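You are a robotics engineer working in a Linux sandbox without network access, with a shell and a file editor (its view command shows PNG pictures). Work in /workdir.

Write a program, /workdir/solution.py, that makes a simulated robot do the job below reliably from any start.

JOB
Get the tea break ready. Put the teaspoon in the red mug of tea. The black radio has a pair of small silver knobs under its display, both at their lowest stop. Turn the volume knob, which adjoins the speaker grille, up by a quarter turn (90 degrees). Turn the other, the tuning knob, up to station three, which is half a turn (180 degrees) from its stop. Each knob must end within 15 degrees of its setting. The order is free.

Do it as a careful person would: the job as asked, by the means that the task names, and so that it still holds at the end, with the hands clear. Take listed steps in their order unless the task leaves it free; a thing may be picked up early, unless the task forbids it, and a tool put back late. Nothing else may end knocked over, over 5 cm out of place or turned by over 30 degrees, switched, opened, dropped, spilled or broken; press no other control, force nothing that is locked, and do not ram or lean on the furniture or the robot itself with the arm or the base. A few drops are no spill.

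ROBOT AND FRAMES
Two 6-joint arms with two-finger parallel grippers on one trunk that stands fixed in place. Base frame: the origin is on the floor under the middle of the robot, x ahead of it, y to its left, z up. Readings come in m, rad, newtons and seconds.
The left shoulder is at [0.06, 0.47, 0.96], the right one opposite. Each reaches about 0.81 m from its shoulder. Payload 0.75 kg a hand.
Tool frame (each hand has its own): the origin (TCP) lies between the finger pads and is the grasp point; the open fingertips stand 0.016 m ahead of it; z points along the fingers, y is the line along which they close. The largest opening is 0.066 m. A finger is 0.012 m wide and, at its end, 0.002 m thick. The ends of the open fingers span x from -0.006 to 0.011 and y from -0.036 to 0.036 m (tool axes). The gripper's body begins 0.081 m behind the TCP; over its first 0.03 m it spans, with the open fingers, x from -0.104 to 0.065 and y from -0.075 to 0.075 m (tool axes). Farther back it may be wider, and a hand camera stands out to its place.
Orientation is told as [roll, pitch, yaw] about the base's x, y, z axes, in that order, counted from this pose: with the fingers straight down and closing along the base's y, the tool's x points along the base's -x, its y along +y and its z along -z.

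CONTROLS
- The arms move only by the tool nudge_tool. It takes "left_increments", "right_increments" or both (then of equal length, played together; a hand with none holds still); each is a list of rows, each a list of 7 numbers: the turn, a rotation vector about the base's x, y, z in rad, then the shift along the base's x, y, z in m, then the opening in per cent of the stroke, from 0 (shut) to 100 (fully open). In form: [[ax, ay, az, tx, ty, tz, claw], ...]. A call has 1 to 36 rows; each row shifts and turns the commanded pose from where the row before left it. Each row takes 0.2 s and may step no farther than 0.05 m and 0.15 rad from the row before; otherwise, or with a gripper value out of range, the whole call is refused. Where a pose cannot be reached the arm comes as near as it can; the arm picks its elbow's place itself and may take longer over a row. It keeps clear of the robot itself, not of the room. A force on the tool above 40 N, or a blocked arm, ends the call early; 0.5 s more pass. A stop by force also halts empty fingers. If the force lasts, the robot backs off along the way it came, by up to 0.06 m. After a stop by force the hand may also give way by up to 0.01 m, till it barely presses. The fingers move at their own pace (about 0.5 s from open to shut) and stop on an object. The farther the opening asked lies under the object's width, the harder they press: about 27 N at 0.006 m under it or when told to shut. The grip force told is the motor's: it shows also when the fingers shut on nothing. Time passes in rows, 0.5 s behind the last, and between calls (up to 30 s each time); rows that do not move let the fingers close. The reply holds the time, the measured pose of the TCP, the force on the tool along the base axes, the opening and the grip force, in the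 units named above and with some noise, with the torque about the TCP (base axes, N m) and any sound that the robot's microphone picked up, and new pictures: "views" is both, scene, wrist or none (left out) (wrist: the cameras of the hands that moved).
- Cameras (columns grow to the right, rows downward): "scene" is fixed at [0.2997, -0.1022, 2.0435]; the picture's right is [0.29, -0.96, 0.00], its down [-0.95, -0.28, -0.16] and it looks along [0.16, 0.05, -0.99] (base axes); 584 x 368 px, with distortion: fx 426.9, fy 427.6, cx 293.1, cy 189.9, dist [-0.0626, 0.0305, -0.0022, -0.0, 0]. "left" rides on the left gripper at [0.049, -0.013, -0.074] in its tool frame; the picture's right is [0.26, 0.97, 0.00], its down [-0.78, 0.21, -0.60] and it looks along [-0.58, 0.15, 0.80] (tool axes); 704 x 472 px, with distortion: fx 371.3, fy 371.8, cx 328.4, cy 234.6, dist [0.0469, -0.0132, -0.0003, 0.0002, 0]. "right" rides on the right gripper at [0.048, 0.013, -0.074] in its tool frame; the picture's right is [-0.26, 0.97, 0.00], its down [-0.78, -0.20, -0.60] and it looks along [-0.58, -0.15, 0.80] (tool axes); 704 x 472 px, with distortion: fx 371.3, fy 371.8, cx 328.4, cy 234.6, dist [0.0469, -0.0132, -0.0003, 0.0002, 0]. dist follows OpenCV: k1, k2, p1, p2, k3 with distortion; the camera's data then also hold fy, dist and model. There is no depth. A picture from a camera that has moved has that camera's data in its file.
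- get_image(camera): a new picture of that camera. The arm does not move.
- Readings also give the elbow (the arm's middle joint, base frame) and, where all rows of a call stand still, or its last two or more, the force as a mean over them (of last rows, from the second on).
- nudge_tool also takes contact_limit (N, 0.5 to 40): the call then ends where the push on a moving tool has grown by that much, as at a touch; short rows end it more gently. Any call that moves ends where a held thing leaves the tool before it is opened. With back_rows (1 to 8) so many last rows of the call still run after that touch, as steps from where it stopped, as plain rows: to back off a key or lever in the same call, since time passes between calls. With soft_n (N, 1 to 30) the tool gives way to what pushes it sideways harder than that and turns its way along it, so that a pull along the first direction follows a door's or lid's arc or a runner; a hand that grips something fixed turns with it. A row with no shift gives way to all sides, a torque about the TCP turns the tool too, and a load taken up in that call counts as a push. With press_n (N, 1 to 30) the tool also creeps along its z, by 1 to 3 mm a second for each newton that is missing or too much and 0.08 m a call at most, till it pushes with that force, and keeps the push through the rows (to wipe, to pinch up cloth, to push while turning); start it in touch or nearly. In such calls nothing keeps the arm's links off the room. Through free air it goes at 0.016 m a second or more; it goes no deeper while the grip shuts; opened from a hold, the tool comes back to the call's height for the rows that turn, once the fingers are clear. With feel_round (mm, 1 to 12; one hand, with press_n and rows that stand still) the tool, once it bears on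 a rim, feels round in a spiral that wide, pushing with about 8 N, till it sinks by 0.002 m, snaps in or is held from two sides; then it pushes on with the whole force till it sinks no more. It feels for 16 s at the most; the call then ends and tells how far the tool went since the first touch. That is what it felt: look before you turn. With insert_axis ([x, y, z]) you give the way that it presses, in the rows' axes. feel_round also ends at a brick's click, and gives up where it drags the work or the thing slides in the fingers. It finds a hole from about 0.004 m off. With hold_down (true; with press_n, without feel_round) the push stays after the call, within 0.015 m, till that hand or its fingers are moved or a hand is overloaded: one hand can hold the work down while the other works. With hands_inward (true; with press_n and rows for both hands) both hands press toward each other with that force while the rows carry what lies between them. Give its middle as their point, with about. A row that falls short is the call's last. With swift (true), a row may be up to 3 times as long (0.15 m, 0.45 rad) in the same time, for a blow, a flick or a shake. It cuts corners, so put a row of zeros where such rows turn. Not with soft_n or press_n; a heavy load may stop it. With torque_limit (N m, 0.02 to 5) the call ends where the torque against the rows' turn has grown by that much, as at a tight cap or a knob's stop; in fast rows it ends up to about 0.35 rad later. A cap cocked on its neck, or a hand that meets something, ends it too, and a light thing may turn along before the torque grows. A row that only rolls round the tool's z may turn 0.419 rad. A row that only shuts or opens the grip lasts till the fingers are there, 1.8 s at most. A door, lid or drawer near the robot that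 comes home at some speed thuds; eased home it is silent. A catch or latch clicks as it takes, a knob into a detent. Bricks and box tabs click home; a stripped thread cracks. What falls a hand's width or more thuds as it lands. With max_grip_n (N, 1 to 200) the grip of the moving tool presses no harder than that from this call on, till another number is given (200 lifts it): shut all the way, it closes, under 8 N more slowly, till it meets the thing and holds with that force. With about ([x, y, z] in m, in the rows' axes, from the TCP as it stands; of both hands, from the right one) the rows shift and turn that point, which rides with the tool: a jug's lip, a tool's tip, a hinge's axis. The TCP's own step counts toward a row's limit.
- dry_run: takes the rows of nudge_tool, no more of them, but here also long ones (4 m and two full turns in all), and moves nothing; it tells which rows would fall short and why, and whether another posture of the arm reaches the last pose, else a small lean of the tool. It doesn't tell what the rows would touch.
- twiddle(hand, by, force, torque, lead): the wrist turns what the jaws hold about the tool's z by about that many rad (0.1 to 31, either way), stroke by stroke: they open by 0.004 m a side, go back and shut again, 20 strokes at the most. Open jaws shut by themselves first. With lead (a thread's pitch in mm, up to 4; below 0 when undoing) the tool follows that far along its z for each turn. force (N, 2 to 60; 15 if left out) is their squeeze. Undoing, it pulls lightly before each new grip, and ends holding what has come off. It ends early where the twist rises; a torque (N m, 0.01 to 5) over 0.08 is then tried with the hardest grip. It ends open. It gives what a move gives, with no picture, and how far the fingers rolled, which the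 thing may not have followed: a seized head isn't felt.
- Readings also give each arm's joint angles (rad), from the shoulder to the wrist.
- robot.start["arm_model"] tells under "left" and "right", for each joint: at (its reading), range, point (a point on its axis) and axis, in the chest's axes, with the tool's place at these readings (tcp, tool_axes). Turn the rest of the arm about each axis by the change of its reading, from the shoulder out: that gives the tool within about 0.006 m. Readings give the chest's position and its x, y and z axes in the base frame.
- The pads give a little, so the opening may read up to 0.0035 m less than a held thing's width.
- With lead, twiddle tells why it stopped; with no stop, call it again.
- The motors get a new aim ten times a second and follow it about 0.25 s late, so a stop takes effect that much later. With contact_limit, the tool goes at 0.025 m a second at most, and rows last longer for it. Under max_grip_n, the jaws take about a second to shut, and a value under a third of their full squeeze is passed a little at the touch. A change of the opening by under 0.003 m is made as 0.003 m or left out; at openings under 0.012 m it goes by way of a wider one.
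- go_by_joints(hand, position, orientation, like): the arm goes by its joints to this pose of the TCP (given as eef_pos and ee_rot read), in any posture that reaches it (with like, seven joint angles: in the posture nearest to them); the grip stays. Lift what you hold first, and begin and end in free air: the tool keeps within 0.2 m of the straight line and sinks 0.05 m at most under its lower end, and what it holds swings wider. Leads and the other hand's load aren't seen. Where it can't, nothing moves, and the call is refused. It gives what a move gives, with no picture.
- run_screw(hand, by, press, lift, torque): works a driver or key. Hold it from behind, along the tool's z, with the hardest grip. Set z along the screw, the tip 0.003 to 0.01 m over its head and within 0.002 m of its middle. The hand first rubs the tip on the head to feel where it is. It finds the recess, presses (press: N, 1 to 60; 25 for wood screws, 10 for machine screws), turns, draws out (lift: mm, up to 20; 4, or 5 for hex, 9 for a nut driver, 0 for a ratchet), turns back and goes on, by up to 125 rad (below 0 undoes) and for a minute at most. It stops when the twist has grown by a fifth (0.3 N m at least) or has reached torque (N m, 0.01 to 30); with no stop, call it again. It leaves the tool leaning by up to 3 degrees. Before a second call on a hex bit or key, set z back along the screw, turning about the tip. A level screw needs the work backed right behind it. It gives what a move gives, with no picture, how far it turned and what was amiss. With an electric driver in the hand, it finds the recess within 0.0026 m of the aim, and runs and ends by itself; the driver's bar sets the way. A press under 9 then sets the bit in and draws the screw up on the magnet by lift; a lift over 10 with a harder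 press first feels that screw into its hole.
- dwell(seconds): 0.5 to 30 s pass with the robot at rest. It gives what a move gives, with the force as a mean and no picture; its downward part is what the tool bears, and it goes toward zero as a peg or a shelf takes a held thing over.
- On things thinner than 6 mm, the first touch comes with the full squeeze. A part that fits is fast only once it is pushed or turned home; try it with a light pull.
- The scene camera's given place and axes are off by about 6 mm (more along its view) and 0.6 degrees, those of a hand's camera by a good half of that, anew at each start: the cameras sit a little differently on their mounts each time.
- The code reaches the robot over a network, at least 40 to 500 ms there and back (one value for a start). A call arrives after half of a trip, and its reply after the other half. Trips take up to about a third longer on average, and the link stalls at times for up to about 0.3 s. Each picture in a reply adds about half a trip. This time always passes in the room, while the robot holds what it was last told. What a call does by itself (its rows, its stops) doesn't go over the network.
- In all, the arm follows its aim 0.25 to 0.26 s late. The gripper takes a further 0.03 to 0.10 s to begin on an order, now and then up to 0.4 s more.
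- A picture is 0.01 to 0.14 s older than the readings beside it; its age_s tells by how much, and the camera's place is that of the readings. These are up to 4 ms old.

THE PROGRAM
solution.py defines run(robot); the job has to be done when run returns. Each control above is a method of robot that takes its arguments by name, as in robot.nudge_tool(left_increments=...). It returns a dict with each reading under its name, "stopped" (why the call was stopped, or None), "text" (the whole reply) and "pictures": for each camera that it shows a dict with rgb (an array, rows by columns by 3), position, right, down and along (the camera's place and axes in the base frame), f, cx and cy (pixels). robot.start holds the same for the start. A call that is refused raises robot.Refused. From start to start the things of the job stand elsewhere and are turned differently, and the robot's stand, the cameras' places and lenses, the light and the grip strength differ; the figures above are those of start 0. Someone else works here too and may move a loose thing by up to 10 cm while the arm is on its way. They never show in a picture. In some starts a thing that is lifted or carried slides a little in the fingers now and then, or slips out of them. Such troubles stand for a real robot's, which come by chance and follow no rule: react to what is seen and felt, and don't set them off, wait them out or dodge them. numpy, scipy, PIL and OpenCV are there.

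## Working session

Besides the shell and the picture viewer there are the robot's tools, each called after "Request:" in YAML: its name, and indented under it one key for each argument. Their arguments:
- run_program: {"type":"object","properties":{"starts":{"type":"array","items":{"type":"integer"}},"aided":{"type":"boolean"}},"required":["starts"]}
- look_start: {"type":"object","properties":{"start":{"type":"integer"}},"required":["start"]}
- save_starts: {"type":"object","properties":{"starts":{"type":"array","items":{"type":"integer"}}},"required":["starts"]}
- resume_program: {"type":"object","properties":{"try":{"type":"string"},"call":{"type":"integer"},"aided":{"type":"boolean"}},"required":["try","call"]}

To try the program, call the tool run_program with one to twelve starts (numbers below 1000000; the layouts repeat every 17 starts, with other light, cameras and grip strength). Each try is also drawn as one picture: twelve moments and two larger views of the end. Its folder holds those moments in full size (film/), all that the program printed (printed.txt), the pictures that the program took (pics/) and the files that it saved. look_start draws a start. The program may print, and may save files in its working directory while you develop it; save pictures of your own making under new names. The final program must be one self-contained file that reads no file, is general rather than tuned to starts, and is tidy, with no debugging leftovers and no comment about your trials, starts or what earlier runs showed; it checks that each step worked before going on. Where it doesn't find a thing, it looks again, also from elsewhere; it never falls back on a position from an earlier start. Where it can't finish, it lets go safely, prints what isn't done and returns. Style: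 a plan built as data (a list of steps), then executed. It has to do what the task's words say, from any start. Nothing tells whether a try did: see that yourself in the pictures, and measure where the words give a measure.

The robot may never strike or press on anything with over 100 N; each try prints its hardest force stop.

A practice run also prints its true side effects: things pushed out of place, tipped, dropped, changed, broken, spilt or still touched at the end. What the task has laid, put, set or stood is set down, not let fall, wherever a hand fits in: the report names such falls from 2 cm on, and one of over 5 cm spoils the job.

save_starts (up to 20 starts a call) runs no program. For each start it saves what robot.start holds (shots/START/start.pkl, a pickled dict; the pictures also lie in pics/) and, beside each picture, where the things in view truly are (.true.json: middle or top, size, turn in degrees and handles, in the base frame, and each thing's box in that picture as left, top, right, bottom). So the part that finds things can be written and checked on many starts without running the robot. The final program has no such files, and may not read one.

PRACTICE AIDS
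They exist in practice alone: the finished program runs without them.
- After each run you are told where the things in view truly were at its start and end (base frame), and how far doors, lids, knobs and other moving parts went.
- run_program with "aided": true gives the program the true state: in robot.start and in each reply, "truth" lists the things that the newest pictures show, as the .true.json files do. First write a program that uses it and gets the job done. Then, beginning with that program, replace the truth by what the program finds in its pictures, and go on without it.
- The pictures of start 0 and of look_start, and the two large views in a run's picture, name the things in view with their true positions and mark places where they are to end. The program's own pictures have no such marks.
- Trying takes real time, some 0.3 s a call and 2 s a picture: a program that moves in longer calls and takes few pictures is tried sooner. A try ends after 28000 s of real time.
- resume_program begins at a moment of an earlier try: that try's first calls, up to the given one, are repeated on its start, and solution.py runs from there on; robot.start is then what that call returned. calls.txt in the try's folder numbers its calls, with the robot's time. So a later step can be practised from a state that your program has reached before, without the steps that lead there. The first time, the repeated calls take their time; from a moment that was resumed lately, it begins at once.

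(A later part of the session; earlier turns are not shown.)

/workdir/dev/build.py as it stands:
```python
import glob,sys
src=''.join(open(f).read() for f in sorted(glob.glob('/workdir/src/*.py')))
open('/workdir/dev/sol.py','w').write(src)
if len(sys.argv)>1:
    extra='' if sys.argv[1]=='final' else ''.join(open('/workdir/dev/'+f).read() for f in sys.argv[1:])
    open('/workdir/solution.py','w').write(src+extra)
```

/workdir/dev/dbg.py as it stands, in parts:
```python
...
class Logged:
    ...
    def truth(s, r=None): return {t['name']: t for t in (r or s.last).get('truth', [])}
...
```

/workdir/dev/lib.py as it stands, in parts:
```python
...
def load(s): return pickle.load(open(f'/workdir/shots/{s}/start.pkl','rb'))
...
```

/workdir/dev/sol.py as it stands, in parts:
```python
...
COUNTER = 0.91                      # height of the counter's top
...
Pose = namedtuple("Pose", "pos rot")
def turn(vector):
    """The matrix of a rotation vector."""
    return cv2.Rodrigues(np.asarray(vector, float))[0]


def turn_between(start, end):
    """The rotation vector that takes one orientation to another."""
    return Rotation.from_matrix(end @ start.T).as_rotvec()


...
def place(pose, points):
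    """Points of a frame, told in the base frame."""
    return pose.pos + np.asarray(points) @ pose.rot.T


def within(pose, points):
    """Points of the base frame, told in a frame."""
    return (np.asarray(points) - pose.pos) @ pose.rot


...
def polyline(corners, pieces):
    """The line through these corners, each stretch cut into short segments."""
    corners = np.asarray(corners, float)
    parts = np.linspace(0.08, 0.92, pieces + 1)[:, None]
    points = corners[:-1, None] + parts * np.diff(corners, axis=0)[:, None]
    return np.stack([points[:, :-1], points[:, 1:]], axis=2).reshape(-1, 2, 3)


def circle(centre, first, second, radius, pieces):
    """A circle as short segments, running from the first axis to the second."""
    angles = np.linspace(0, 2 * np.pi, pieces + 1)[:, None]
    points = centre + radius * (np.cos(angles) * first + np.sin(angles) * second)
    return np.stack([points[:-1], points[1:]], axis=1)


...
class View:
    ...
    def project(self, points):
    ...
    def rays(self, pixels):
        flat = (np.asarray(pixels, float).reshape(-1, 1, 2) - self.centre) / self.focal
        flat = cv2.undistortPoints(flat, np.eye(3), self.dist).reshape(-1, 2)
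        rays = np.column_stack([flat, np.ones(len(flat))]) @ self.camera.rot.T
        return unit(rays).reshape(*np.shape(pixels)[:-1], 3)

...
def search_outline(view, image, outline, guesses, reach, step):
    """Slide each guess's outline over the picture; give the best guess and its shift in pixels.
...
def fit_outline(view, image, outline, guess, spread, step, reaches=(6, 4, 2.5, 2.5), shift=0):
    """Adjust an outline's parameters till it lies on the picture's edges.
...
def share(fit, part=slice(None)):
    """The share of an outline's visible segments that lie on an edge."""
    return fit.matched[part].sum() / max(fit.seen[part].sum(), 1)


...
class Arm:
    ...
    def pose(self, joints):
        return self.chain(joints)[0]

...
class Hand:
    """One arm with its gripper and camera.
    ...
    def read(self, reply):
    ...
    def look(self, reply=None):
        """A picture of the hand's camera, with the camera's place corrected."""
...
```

```bash
cd /workdir; cat > src/40_radio_eye.py <<'EOF'


# ---------------------------------------------------------------- seeing the radio

# The radio's frame: its origin lies between the knobs' faces, x points into the radio, z up.
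KNOB_PLACES = {"volume": np.array([0.0, 0.0235, 0.0]), "tuning": np.array([0.0, -0.0235, 0.0])}
KNOB_RADIUS = 0.013
KNOB_DEPTH = 0.016
KNOB_HEIGHT = COUNTER + 0.056
DISPLAY = np.array([0.015, 0.0, 0.057])
GRILLE = np.array([[0.015, 0.055, -0.034], [0.015, 0.188, -0.034], [0.015, 0.188, 0.076],
                   [0.015, 0.055, 0.076], [0.015, 0.055, -0.034]])


def knob_outline(name):
    return circle(KNOB_PLACES[name], Y, Z, KNOB_RADIUS, 40)


def find_displays(view):
    """Pixels at which amber light shows within something dark, the clearest first."""
    red, green, blue = np.moveaxis(cv2.GaussianBlur(view.rgb, (0, 0), 1.5), 2, 0)
    amber = np.clip(np.minimum(red, 1.4 * green) - 1.6 * blue - 10, 0, 40) * view.clear
    glow = cv2.GaussianBlur(amber, (0, 0), 9)
    dark = ((view.grey < 85) & (amber == 0)).astype(np.float32)
    ring = np.zeros((121, 121), np.float32)
    cv2.circle(ring, (60, 60), 48, 1, 12)
    score = glow * cv2.filter2D(dark, -1, ring / ring.sum()) ** 3
    peaks = np.argwhere((score == ndimage.maximum_filter(score, 61)) & (score > 0.5))
    return [peak[::-1].astype(float) for peak in sorted(peaks, key=lambda p: -score[tuple(p)])[:3]]


def fit_radio(view, guesses, reach):
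    """The radio's pose from its knobs and grille, next to one of the guesses; or None."""
    front = np.vstack([knob_outline("volume"), knob_outline("tuning"), polyline(GRILLE, 16)])
    near, shift = search_outline(view, view.grey, lambda pose: place(pose, front), guesses, reach, 25)

    def pose_of(change):
        return Pose(near.pos + change[:3], turn(change[3:]) @ near.rot)

    fit = fit_outline(view, view.grey, lambda change: place(pose_of(change), front), np.zeros(6),
                      np.repeat([0.03, 0.1], 3), 10, (7, 5, 3, 2.5, 2.5), shift)
    parts = (slice(40), slice(40, 80), slice(80, None))
    if all(share(fit, part) > 0.6 and fit.matched[part].sum() >= 14 for part in parts):
        return pose_of(fit.value)
    return None


def find_radio(view):
    """The radio's pose, looked for all over the picture; or None."""
    for pixel in find_displays(view):
        ray = view.rays(pixel)
        guesses = []
        for distance in 0.17 * 1.06 ** np.arange(20):
            spot = view.camera.pos + distance * ray
            if abs(spot[2] - KNOB_HEIGHT - DISPLAY[2]) < 0.015 + 0.12 * distance:
                for roll, yaw in ((0, 0), (-0.07, 0), (0.07, 0), (0, -0.3), (0, 0.3)):
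                    rot = turn([roll, 0, yaw])
                    guesses.append(Pose(spot - rot @ DISPLAY, rot))
        radio = guesses and fit_radio(view, guesses, 14)
        if radio:
            return radio
    return None
EOF
cat > dev/rep.py <<'EOF'
import sol,pickle,numpy as np,cv2
np.set_printoptions(precision=1,suppress=True,linewidth=200)
def views(f,side):
    L=pickle.load(open(f,'rb'))
    class R: start=L[0][2]
    h=sol.Hand(R,side);out=[]
    for i,(n,kw,r) in enumerate(L):
        if side+'_eef_pos' in r:h.read(r)
        if side in r.get('pictures',{}):
            v=h.look(r);v.i=i;v.pose=h.pose;v.joints=h.joints;v.width=h.width;v.truth={t['name']:t for t in r.get('truth',[])};out.append(v)
    return out
def draw(v,segs=(),pts=(),cover=True,gamma=.7):
    im=(255*(v.rgb[...,::-1]/255)**gamma).astype(np.uint8).copy()
    if cover:
        c,_=cv2.findContours((v.clear<.5).astype(np.uint8),cv2.RETR_LIST,cv2.CHAIN_APPROX_SIMPLE);cv2.drawContours(im,c,-1,(255,128,0),1)
    for S in segs:
        for u in v.project(S).mean(1):
            if abs(u).max()<3000:cv2.circle(im,tuple((u*16).astype(int)),12,(0,255,0),-1,cv2.LINE_AA,4)
    for u in pts:cv2.circle(im,tuple(np.array(u).astype(int)),4,(0,0,255),1)
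    cv2.putText(im,str(getattr(v,'i','')),(3,18),0,.7,(0,255,255),2)
    return im
def sheet(ims,cols,sc=1,out='/workdir/v/a.png'):
    ims=[cv2.resize(i,None,fx=sc,fy=sc,interpolation=cv2.INTER_AREA if sc<1 else cv2.INTER_CUBIC) for i in ims]
    while len(ims)%cols:ims.append(np.zeros_like(ims[0]))
    cv2.imwrite(out,np.vstack([np.hstack(ims[i:i+cols]) for i in range(0,len(ims),cols)]))
EOF
cat > dev/t_radio.py <<'EOF'
from rep import *
import time
ims=[]
for s in(0,6,14):
    for v in views(f'../runs/009_start{s}/log.pkl','right'):
        t=time.time();d=sol.find_displays(v);r=sol.find_radio(v)
        T=v.truth.get('site radio volume knob')
        if r is not None and T:
            true=sol.Pose(np.array(T['centre'])+[-.008,-.0235,0],np.eye(3))
            tcp=sol.place(true,sol.within(r,v.pose.pos));Rt=r.rot.T@v.pose.rot
            print(s,v.i,'pos err',(tcp-v.pose.pos)*1000,'rot base',np.degrees(sol.turn_between(v.pose.rot,Rt)),'tool',np.degrees(sol.turn_between(v.pose.rot,Rt))@v.pose.rot,v.joints,round(time.time()-t,1))
        else: print(s,v.i,len(d),None)
        if s==6:ims.append(draw(v,[] if r is None else [sol.place(r,np.vstack([sol.knob_outline('volume'),sol.knob_outline('tuning'),sol.polyline(sol.GRILLE,16)]))],d))
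sheet(ims,3,.66)
EOF
cd dev; python3 build.py; python3 t_radio.py
```

```text
0 0 1 None
0 2 0 None
0 6 pos err [ 3.  -8.9 -6.4] rot base [ 1.9  3.7 -1.6] tool [-1.1  3.9  1.9] [ 0.6  0.6  0.8 -0.5  1.3  0.6] 0.4
0 9 1 None
0 16 pos err [ 2.9 -4.8 -3. ] rot base [ 2.4  3.8 -0.5] tool [-2.5  3.2  2. ] [ 0.4  0.6  0.7 -0.1  1.3  0.2] 0.4
0 24 pos err [ 3.8 -7.4 -4.6] rot base [ 2.1  5.2 -1.3] tool [-2.5  4.9  1.7] [ 0.5  0.8  0.5 -0.4  1.3  0.3] 0.4
0 31 pos err [  3.  -12.9  -6.6] rot base [ 3.9  2.1 -0.7] tool [-2.3  1.2  3.7] [ 0.4  0.5  1.1 -0.1  0.7  0.3] 0.4
0 35 2 None
0 43 pos err [  4.8 -13.2  -6. ] rot base [ 4.3  2.6 -0.8] tool [-2.6  1.   4.2] [ 0.4  0.5  1.2 -0.1  0.6  0.1] 0.4
0 51 2 None
0 59 2 None
6 0 pos err [  3.2 -19.3  -4.6] rot base [ 0.7 -4.1 -1.3] tool [-0.7 -4.1  1.3] [0.9 0.  1.1 0.  2.  0.9] 0.2
6 2 pos err [25.8  2.2 37.6] rot base [ 2.   1.8 -0.2] tool [-1.7  1.8  1.1] [ 0.7 -0.1  1.5 -0.5  1.4  0.7] 0.3
6 10 1 None
6 18 pos err [ 7.7 10.5 13.3] rot base [-3.1  2.2 -4. ] tool [4.1 2.6 2.6] [ 0.2  0.1  1.5  0.4  1.  -0.3] 0.4
6 26 pos err [ 6.1 19.4 -6.5] rot base [-1.1 -8.7 -4.7] tool [ 3.3 -6.6  6.7] [ 0.7  0.8  0.5 -0.7  1.7  0.7] 0.4
6 33 pos err [ 1.8 10.5  8.8] rot base [-0.2 -2.3 -3.3] tool [ 2.2 -2.1  2.5] [ 0.4  0.3  1.2 -0.1  1.1  0.2] 0.3
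6 37 1 None
6 40 pos err [ 4.6 10.7 21.8] rot base [ 0.4  4.6 -0.7] tool [0.2 4.2 1.9] [ 0.4  0.3  1.5 -0.   0.6  0.3] 0.4
6 48 pos err [ 6.1 20.4 19.5] rot base [-0.   4.9 -1.3] tool [-0.6  5.   0.6] [ 0.4  0.4  1.3 -0.6  0.7  0.5] 0.4
6 56 pos err [ 3.9 16.8 21.5] rot base [-0.9  4.4 -2.6] tool [1.5 4.5 2.1] [ 0.3  0.2  1.6  0.1  0.5 -0.1] 0.4
6 60 1 None
6 64 pos err [-2.3 23.6 15.6] rot base [2.1 5.3 1. ] tool [-2.2  5.1  1.7] [ 0.5  0.4  1.5 -1.   0.4  1.1] 0.4
14 0 pos err [  2.9 -24.2   3.6] rot base [4.2 2.  4.9] tool [-4.2  1.9 -5. ] [0.9 0.2 0.9 0.  2.1 0.9] 0.1
14 2 1 None
14 7 pos err [ 1.5 -0.1  5.5] rot base [4.1 2.7 0.6] tool [-3.9  2.6  1.5] [ 0.6  0.6  0.8 -0.5  1.3  0.6] 0.4
14 11 1 None
14 19 pos err [ 9.1  3.9 17.9] rot base [ 2.8  5.2 -0.4] tool [-3.2  4.5  2.3] [ 0.4  0.6  0.7 -0.1  1.3  0.2] 0.4
14 24 pos err [-2.5 -0.3  4. ] rot base [3.9 2.  0.2] tool [-3.7  1.2  2. ] [ 0.5  0.8  0.5 -0.4  1.3  0.3] 0.4
14 27 pos err [ 7.7 -5.6 21.2] rot base [ 3.2  6.2 -1. ] tool [-1.6  5.3  4.4] [ 0.4  0.5  1.1 -0.1  0.7  0.3] 0.4
14 35 pos err [-5.8  0.4  0.6] rot base [ 3.9 -1.  -2.2] tool [-0.8 -1.1  4.4] [ 0.5  0.7  0.8 -0.5  0.9  0.4] 0.4
14 38 pos err [ 6.7 -4.9 22.4] rot base [ 2.7  5.6 -1.6] tool [-1.6  4.4  4.4] [ 0.4  0.5  1.2 -0.   0.6  0.1] 0.4
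14 41 2 None
14 47 pos err [ 1.8 -5.2 10.6] rot base [ 3.2  6.  -2. ] tool [-0.   5.7  4.3] [ 0.5  0.7  1.1 -0.8  0.5  0.9] 0.4
```

View /workdir/v/a.png

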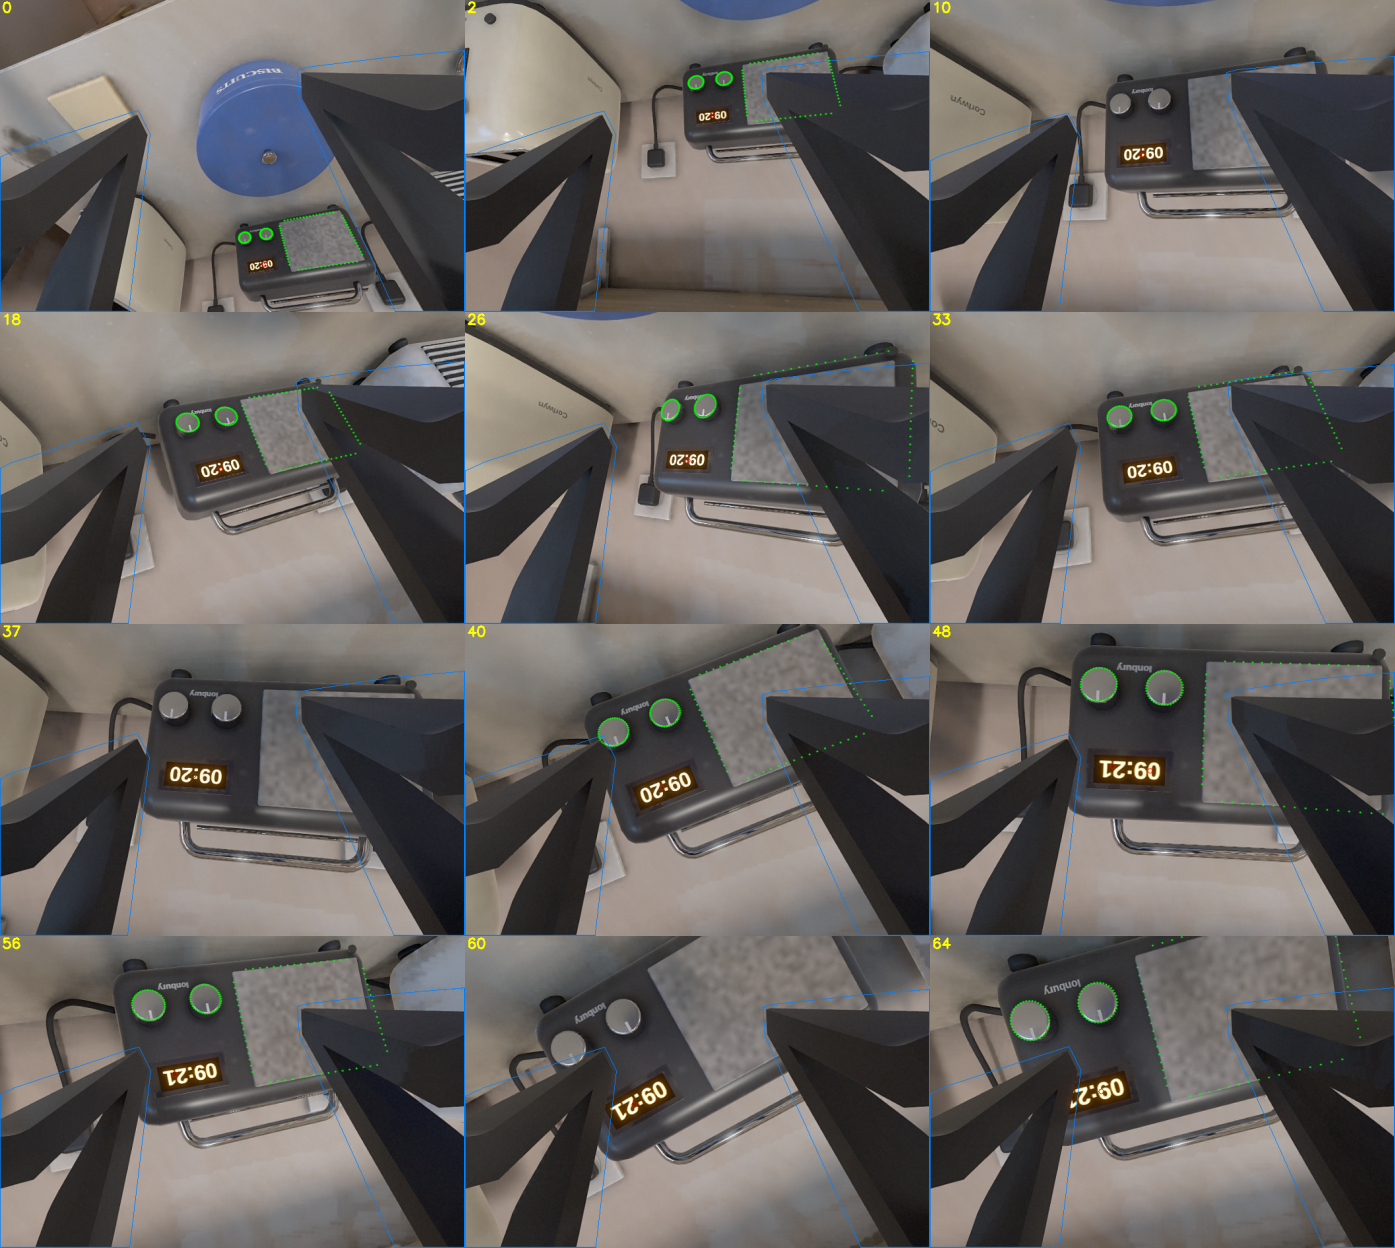

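```bash
cd /workdir; ls; ls src dev runs; cat src/10_core.py
```

```text
dev
pics
runs
shots
solution.py
src
start0
v
dev:
build.py
dbg.py
e1.py
e2.py
e3.py
e4.py
e5.py
e6.py
exp_base.py
lag.py
lib.py
mont.py
rep.py
sol.py
t_cal.py
t_radio.py
x1.py
x2.py
x3.py
x4.py

runs:
002_start0
003_start0
004_start0
005_start0
006_start0
006_start6
009_start0
009_start14
009_start6

src:
10_core.py
20_arm.py
40_radio_eye.py
"""Tea break: stand the teaspoon in the red mug, and set the radio's two knobs.

Lengths are in metres and angles in radians, in the robot's base frame unless a
name says otherwise. An orientation is a matrix whose columns are a frame's axes.
"""
from collections import namedtuple

import cv2
import numpy as np
from scipy import ndimage
from scipy.optimize import least_squares
from scipy.spatial.transform import Rotation

X, Y, Z = np.eye(3)
DEG = np.pi / 180
COUNTER = 0.91                      # height of the counter's top


class Trouble(Exception):
    """A step didn't work out."""


# ---------------------------------------------------------------- geometry

Pose = namedtuple("Pose", "pos rot")


def turn(vector):
    """The matrix of a rotation vector."""
    return cv2.Rodrigues(np.asarray(vector, float))[0]


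def turn_between(start, end):
    """The rotation vector that takes one orientation to another."""
    return Rotation.from_matrix(end @ start.T).as_rotvec()


def unit(vector):
    return vector / np.linalg.norm(vector, axis=-1, keepdims=True)


def wrap(angle):
    return (angle + np.pi) % (2 * np.pi) - np.pi


def heading(angle):
    return np.array([np.cos(angle), np.sin(angle), 0.0])


def place(pose, points):
    """Points of a frame, told in the base frame."""
    return pose.pos + np.asarray(points) @ pose.rot.T


def within(pose, points):
    """Points of the base frame, told in a frame."""
    return (np.asarray(points) - pose.pos) @ pose.rot


def shifted(pose, shift):
    return Pose(pose.pos + shift, pose.rot)


def between(start, end, part):
    """The pose that lies this part of the straight way from start to end."""
    return Pose(start.pos + part * (end.pos - start.pos),
                turn(part * turn_between(start.rot, end.rot)) @ start.rot)


def polyline(corners, pieces):
    """The line through these corners, each stretch cut into short segments."""
    corners = np.asarray(corners, float)
    parts = np.linspace(0.08, 0.92, pieces + 1)[:, None]
    points = corners[:-1, None] + parts * np.diff(corners, axis=0)[:, None]
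    return np.stack([points[:, :-1], points[:, 1:]], axis=2).reshape(-1, 2, 3)


def circle(centre, first, second, radius, pieces):
    """A circle as short segments, running from the first axis to the second."""
    angles = np.linspace(0, 2 * np.pi, pieces + 1)[:, None]
    points = centre + radius * (np.cos(angles) * first + np.sin(angles) * second)
    return np.stack([points[:-1], points[1:]], axis=1)


# ---------------------------------------------------------------- pictures

class View:
    """A picture together with its camera."""

    def __init__(self, picture):
        self.rgb = np.asarray(picture["rgb"], np.float32)
        self.grey = cv2.GaussianBlur(self.rgb.mean(axis=2), (0, 0), 0.8)
        self.camera = Pose(np.array(picture["position"], float),
                           np.column_stack([picture[k] for k in ("right", "down", "along")]))
        self.focal = np.array([picture["f"], picture.get("fy", picture["f"])], float)
        self.centre = np.array([picture["cx"], picture["cy"]], float)
        self.dist = np.array(picture.get("dist", np.zeros(5)), float)
        self.clear = np.ones(self.grey.shape, np.float32)     # 0 where the fingers hide the room

    def project(self, points):
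        local = within(self.camera, points)
        flat = local[..., :2] / np.maximum(local[..., 2:], 1e-3)
        u, v = flat[..., 0], flat[..., 1]
        k1, k2, p1, p2, k3 = self.dist
        r2 = np.minimum(u * u + v * v, 1.8)
        gain = 1 + r2 * (k1 + r2 * (k2 + r2 * k3))
        bent = np.stack([u * gain + 2 * p1 * u * v + p2 * (r2 + 2 * u * u),
                         v * gain + 2 * p2 * u * v + p1 * (r2 + 2 * v * v)], axis=-1)
        return bent * self.focal + self.centre

    def rays(self, pixels):
        flat = (np.asarray(pixels, float).reshape(-1, 1, 2) - self.centre) / self.focal
        flat = cv2.undistortPoints(flat, np.eye(3), self.dist).reshape(-1, 2)
        rays = np.column_stack([flat, np.ones(len(flat))]) @ self.camera.rot.T
        return unit(rays).reshape(*np.shape(pixels)[:-1], 3)

    def on_level(self, pixels, height):
        """Where these pixels' rays meet a level plane."""
        rays = self.rays(pixels)
        return self.camera.pos + rays * (height - self.camera.pos[2]) / rays[..., 2:]

    def sees(self, pixels):
        return sample(self.clear, pixels, "constant") > 0.99


def sample(image, pixels, outside="nearest"):
    """The image's values at these pixels."""
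    where = np.moveaxis(np.asarray(pixels)[..., ::-1], -1, 0)
    values = ndimage.map_coordinates(image, where.reshape(2, -1), order=1, mode=outside)
    return values.reshape(where.shape[1:])


def edge_marks(view, segments):
    """The segments' middles in the picture, and the normals to their right."""
    ends = view.project(segments)
    along = unit(ends[:, 1] - ends[:, 0] + 1e-9)
    return ends.mean(axis=1), np.column_stack([-along[:, 1], along[:, 0]])


def search_outline(view, image, outline, guesses, reach, step):
    """Slide each guess's outline over the picture; give the best guess and its shift in pixels.

    An outline is a set of segments with the image's brighter side on their right.
    """
    steps = np.arange(-reach, reach + 1, 2.0)
    shifts = np.stack(np.meshgrid(steps, steps), axis=-1).reshape(-1, 1, 2)
    soft = cv2.GaussianBlur(image, (0, 0), 1.2)
    best = (-np.inf, None, None)
    for guess in guesses:
        middles, normals = edge_marks(view, outline(guess))
        spots = middles + shifts
        rise = sample(soft, spots + 2.5 * normals) - sample(soft, spots - 2.5 * normals)
        scores = (np.tanh(rise / step) * view.sees(spots)).sum(axis=1)
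        if scores.max() > best[0]:
            best = (scores.max(), guess, shifts[scores.argmax(), 0])
    return best[1:]


Fit = namedtuple("Fit", "value seen matched")


def fit_outline(view, image, outline, guess, spread, step, reaches=(6, 4, 2.5, 2.5), shift=0):
    """Adjust an outline's parameters till it lies on the picture's edges.

    spread is how far each parameter may be from the guess, step the least rise of the
    image that counts as an edge. The result tells which segments are in sight, and
    which of them lie on an edge.
    """
    value = guess = np.array(guess, float)
    for reach in reaches:
        middles, normals = edge_marks(view, outline(value))
        middles, shift = middles + shift, 0
        offsets = np.arange(-reach, reach + 0.01, 0.25)
        spots = middles[:, None] + offsets[:, None] * normals[:, None]
        rise = sample(image, spots + normals[:, None]) - sample(image, spots - normals[:, None])
        found = spots[np.arange(len(spots)), rise.argmax(axis=1)]
        seen = view.sees(spots).all(axis=1)
        usable = seen & (rise.max(axis=1) > step / 2)

        def misses(trial):
            return ((view.project(outline(trial)).mean(axis=1) - found) * normals).sum(axis=1)

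        def costs(scaled):
            miss = misses(guess + scaled * spread)[usable]
            soft = 0.25 * reach
            return np.r_[np.sign(miss) * soft * np.sqrt(np.log1p((miss / soft) ** 2)), 0.7 * scaled]

        if usable.sum() < 8:
            return Fit(value, seen, np.zeros_like(seen))
        first = least_squares(lambda s: np.r_[misses(guess + s * spread)[usable], s],
                              (value - guess) / spread, loss="soft_l1", max_nfev=10).x
        value = guess + least_squares(costs, first, max_nfev=15).x * spread
    return Fit(value, seen, usable & (np.abs(misses(value)) < 1.5))


def share(fit, part=slice(None)):
    """The share of an outline's visible segments that lie on an edge."""
    return fit.matched[part].sum() / max(fit.seen[part].sum(), 1)
```

```bash
cd /workdir; cat src/20_arm.py; cat src/40_radio_eye.py
```

```text
# ---------------------------------------------------------------- arms

STROKE = 0.066                      # widest opening of a gripper
TIP = np.array([0.004, 0.0, 0.016])  # middle between the fingertips, in the tool frame
FINGERS_DOWN = np.diag([-1.0, 1.0, -1.0])
JOINT_PLAY = np.array([2.5, 21.0, 8.0, 4.0, 4.0, 4.0]) * 1e-3   # half the lag that friction leaves
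LEAST_BEND = 0.45                   # of the elbow: a straighter arm can't be steered finely


class Arm:
    """The kinematics of one arm."""

    def __init__(self, start, side):
        model = start["arm_model"][side]
        chest = Pose(np.array(start["chest position"]), np.array(start["chest axes"]).T)
        self.used = [i for i, axis in enumerate(model["axis"]) if np.linalg.norm(axis) > 0.5]
        self.home = np.array(model["at"])[self.used]
        self.low, self.high = np.array(model["range"])[self.used].T
        self.points = place(chest, model["point"])[self.used]
        self.axes = unit(np.array(model["axis"])[self.used]) @ chest.rot.T
        axes = Rotation.from_matrix(chest.rot @ np.array(model["tool_axes"]).T).as_matrix()
        self.tool = Pose(place(chest, model["tcp"]), axes)

    def chain(self, joints):
        """The tool's pose, and a point on each joint's axis with that axis."""
        rot, pos, points, axes = np.eye(3), np.zeros(3), [], []
        for point, axis, angle in zip(self.points, self.axes, joints - self.home):
            points.append(rot @ point + pos)
            axes.append(rot @ axis)
            rot = rot @ turn(axis * angle)
            pos = points[-1] - rot @ point
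        return Pose(rot @ self.tool.pos + pos, rot @ self.tool.rot), np.array(points), np.array(axes)

    def pose(self, joints):
        return self.chain(joints)[0]

    def solve(self, goal, near):
        """The joint angles for a pose that lie next to the given ones; None if there are none."""
        joints = np.array(near, float)
        for _ in range(40):
            pose, points, axes = self.chain(joints)
            error = np.r_[goal.pos - pose.pos, 0.2 * turn_between(pose.rot, goal.rot)]
            if np.linalg.norm(error) < 2e-5:
                return joints
            jacobian = np.vstack([np.cross(axes, pose.pos - points).T, 0.2 * axes.T])
            step = jacobian.T @ np.linalg.solve(jacobian @ jacobian.T + 2e-6 * np.eye(6), error)
            joints = joints + step * min(1.0, 0.3 / np.abs(step).max())
            joints[2] = max(joints[2], 0.22)
        return None

    def room(self, joints):
        """How far a posture is from the nearest joint limit or the stretched arm."""
        if joints is None:
            return -np.inf
        return min((joints - self.low).min(), (self.high - joints).min(), joints[2] - LEAST_BEND)


def finger_outline(opening):
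    """The edges of both fingers near their tips, as the hand's camera sees them (tool frame)."""
    pad = opening / 2 - 0.0002
    upper = [[0.0134, pad + 0.0141, -0.009], [0.0089, pad + 0.0023, 0.016]]
    lower = [[0.0089, pad, 0.016], [-0.0008, pad, 0.016], [-0.0106, pad + 0.0027, -0.009]]
    finger = np.vstack([polyline(upper, 14), polyline(lower[:2], 6), polyline(lower[1:], 14)])
    return np.vstack([finger, (finger * [1, -1, 1])[:, ::-1]])


def finger_cover(view, tool, opening):
    """Mark the part of a hand camera's picture that the fingers hide."""
    pad = opening / 2 - 0.001
    finger = np.array([[0.0100, pad, 0.017], [0.0100, pad + 0.004, 0.017], [-0.0018, pad, 0.017],
                       [0.0190, pad + 0.026, -0.030], [-0.0200, pad + 0.003, -0.030],
                       [0.0240, pad + 0.045, -0.045], [-0.0310, pad + 0.003, -0.060],
                       [0.0290, pad + 0.002, -0.036], [0.0200, pad + 0.060, -0.066]])
    for side in (1, -1):
        corners = np.clip(view.project(place(tool, finger * [1, side, 1])), -4000, 4000)
        cv2.fillConvexPoly(view.clear, cv2.convexHull(corners.astype(np.int32)), 0)


class Hand:
    """One arm with its gripper and camera.

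    The joints come to rest behind their command, by an amount that depends on the way
    they last moved. The hand keeps track of that lag and aims past a goal by as much.
    """

    def __init__(self, robot, side):
        self.robot, self.side = robot, side
        self.arm = Arm(robot.start, side)
        self.joints = np.array(robot.start[side + "_joint angles"])[self.arm.used]
        self.read(robot.start)
        self.aim = self.joints.copy()           # the commanded joint angles
        self.sag = np.zeros(6)                  # the middle of each joint's lag
        self.opening = self.width               # the commanded opening
        self.camera_shift = None                # error of the camera's mount, in the tool frame

    def read(self, reply):
        angles = Rotation.from_euler("xyz", reply[self.side + "_ee_rot"])
        self.pose = Pose(np.array(reply[self.side + "_eef_pos"]), angles.as_matrix() @ FINGERS_DOWN)
        self.width = reply[self.side + "_grip_width"]
        self.force = np.array(reply[self.side + "_contact_force"])
        told = np.array(reply[self.side + "_joint angles"])[self.arm.used]
        solved = self.arm.solve(self.pose, told)
        self.joints = told if solved is None or np.abs(solved - told).max() > 0.02 else solved

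    def send(self, aims, rest=1, **limits):
        """Command these joint angles row by row. Tell whether all rows ran."""
        claw = float(np.clip(100 * self.opening / STROKE, 0, 100))
        poses = [self.arm.pose(joints) for joints in [self.aim, *aims]]
        rows = [[*map(float, turn_between(a.rot, b.rot)), *map(float, b.pos - a.pos), claw]
                for a, b in zip(poses, poses[1:])] + [[0.0] * 6 + [claw]] * rest
        for first in range(0, len(rows), 36):
            reply = self.robot.nudge_tool(**{self.side + "_increments": rows[first:first + 36]}, **limits)
            self.read(reply)
            if reply["stopped"] or "out of reach" in reply["text"]:
                self.aim = self.joints - self.sag
                return False
        self.aim = np.array([self.aim, *aims][-1])
        return True

    def follow(self, postures, pace=0.025, **limits):
        """Go through these postures, at most pace metres a row. Tell whether the hand got through."""
        aims, passed, ways = [], self.joints, np.zeros(6)
        aim = self.aim
        for posture in postures:
            moves = np.abs(posture - passed) > 0.0008
            ways = np.where(moves, np.sign(posture - passed), ways)
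            goal = np.where(moves, posture - self.sag + ways * JOINT_PLAY, aim)
            goal = np.clip(goal, self.arm.low + 0.002, self.arm.high - 0.002)
            a, b = self.arm.pose(aim), self.arm.pose(goal)
            rows = max(np.linalg.norm(b.pos - a.pos) / pace, np.abs(goal - aim).max() / 0.12,
                       np.linalg.norm(turn_between(a.rot, b.rot)) / 0.1, 0.5)
            aims += list(np.linspace(aim, goal, int(np.ceil(rows)) + 1)[1:])
            aim, passed = goal, np.where(moves, posture, passed)
        before = self.joints
        if not self.send(aims, **limits):
            return False
        lag = self.joints - self.aim
        moved = (self.joints - before) * ways > 0.001
        self.sag = np.where(moved, lag + ways * JOINT_PLAY,
                            np.clip(self.sag, lag - JOINT_PLAY, lag + JOINT_PLAY))
        return True

    def straight_way(self, goal, start=None):
        """Postures along the straight way to a pose; None if the arm can't keep to it."""
        joints = self.joints if start is None else start
        origin = self.arm.pose(joints)
        count = max(np.linalg.norm(goal.pos - origin.pos) / 0.02,
                    np.linalg.norm(turn_between(origin.rot, goal.rot)) / 0.1, 1)
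        way = []
        for part in np.linspace(0, 1, int(np.ceil(count)) + 1)[1:]:
            joints = self.arm.solve(between(origin, goal, part), joints)
            if joints is None or (joints < self.arm.low).any() or (joints > self.arm.high).any():
                return None
            way.append(joints)
        return way

    def go(self, goal, within=None, pace=0.025):
        """Move straight to a pose, and correct till the reading is within so many metres of it."""
        for _ in range(6 if within else 1):
            way = self.straight_way(goal)
            if way is None:
                raise Trouble(f"the {self.side} arm can't reach a pose that it needs")
            if not self.follow(way, pace):
                raise Trouble(f"the {self.side} arm was stopped on its way")
            if within and np.linalg.norm(self.pose.pos - goal.pos) < within:
                break

    def grip(self, opening, force=200):
        """Move the fingers; give the width at which they come to rest."""
        self.opening = opening
        self.send([], rest=3, max_grip_n=force)
        return self.width

    def look(self, reply=None):
        """A picture of the hand's camera, with the camera's place corrected."""
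        reply = reply or self.robot.get_image(camera=self.side)
        if self.side + "_eef_pos" in reply:
            self.read(reply)
        view = View(reply["pictures"][self.side])
        if self.camera_shift is None and self.width > 0.9 * STROKE:
            self.calibrate(view)
        if self.camera_shift is not None:
            view.camera = shifted(view.camera, self.pose.rot @ self.camera_shift)
        finger_cover(view, self.pose, self.width)
        return view

    def calibrate(self, view):
        """Find where the camera sits on its mount, from where it sees the open fingers."""
        fingers = finger_outline(self.width)

        def outline(shift):
            return place(self.pose, fingers - shift)

        along = within(Pose(np.zeros(3), self.pose.rot), view.camera.rot[:, 2])
        guesses = [along * depth for depth in np.arange(-0.009, 0.01, 0.0015)]
        guess, shift = search_outline(view, view.grey, outline, guesses, 40, 25)
        fit = fit_outline(view, view.grey, outline, guess, np.full(3, 0.01), 10, shift=shift)
        half = len(fingers) // 2
        if min(share(fit, slice(half)), share(fit, slice(half, None))) > 0.6:
            self.camera_shift = fit.value


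# ---------------------------------------------------------------- seeing the radio

# The radio's frame: its origin lies between the knobs' faces, x points into the radio, z up.
KNOB_PLACES = {"volume": np.array([0.0, 0.0235, 0.0]), "tuning": np.array([0.0, -0.0235, 0.0])}
KNOB_RADIUS = 0.013
KNOB_DEPTH = 0.016
KNOB_HEIGHT = COUNTER + 0.056
DISPLAY = np.array([0.015, 0.0, 0.057])
GRILLE = np.array([[0.015, 0.055, -0.034], [0.015, 0.188, -0.034], [0.015, 0.188, 0.076],
                   [0.015, 0.055, 0.076], [0.015, 0.055, -0.034]])


def knob_outline(name):
    return circle(KNOB_PLACES[name], Y, Z, KNOB_RADIUS, 40)


def find_displays(view):
    """Pixels at which amber light shows within something dark, the clearest first."""
    red, green, blue = np.moveaxis(cv2.GaussianBlur(view.rgb, (0, 0), 1.5), 2, 0)
    amber = np.clip(np.minimum(red, 1.4 * green) - 1.6 * blue - 10, 0, 40) * view.clear
    glow = cv2.GaussianBlur(amber, (0, 0), 9)
    dark = ((view.grey < 85) & (amber == 0)).astype(np.float32)
    ring = np.zeros((121, 121), np.float32)
    cv2.circle(ring, (60, 60), 48, 1, 12)
    score = glow * cv2.filter2D(dark, -1, ring / ring.sum()) ** 3
    peaks = np.argwhere((score == ndimage.maximum_filter(score, 61)) & (score > 0.5))
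    return [peak[::-1].astype(float) for peak in sorted(peaks, key=lambda p: -score[tuple(p)])[:3]]


def fit_radio(view, guesses, reach):
    """The radio's pose from its knobs and grille, next to one of the guesses; or None."""
    front = np.vstack([knob_outline("volume"), knob_outline("tuning"), polyline(GRILLE, 16)])
    near, shift = search_outline(view, view.grey, lambda pose: place(pose, front), guesses, reach, 25)

    def pose_of(change):
        return Pose(near.pos + change[:3], turn(change[3:]) @ near.rot)

    fit = fit_outline(view, view.grey, lambda change: place(pose_of(change), front), np.zeros(6),
                      np.repeat([0.03, 0.1], 3), 10, (7, 5, 3, 2.5, 2.5), shift)
    parts = (slice(40), slice(40, 80), slice(80, None))
    if all(share(fit, part) > 0.6 and fit.matched[part].sum() >= 14 for part in parts):
        return pose_of(fit.value)
    return None


def find_radio(view):
    """The radio's pose, looked for all over the picture; or None."""
    for pixel in find_displays(view):
        ray = view.rays(pixel)
        guesses = []
        for distance in 0.17 * 1.06 ** np.arange(20):
            spot = view.camera.pos + distance * ray
            if abs(spot[2] - KNOB_HEIGHT - DISPLAY[2]) < 0.015 + 0.12 * distance:
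                for roll, yaw in ((0, 0), (-0.07, 0), (0.07, 0), (0, -0.3), (0, 0.3)):
                    rot = turn([roll, 0, yaw])
                    guesses.append(Pose(spot - rot @ DISPLAY, rot))
        radio = guesses and fit_radio(view, guesses, 14)
        if radio:
            return radio
    return None
```

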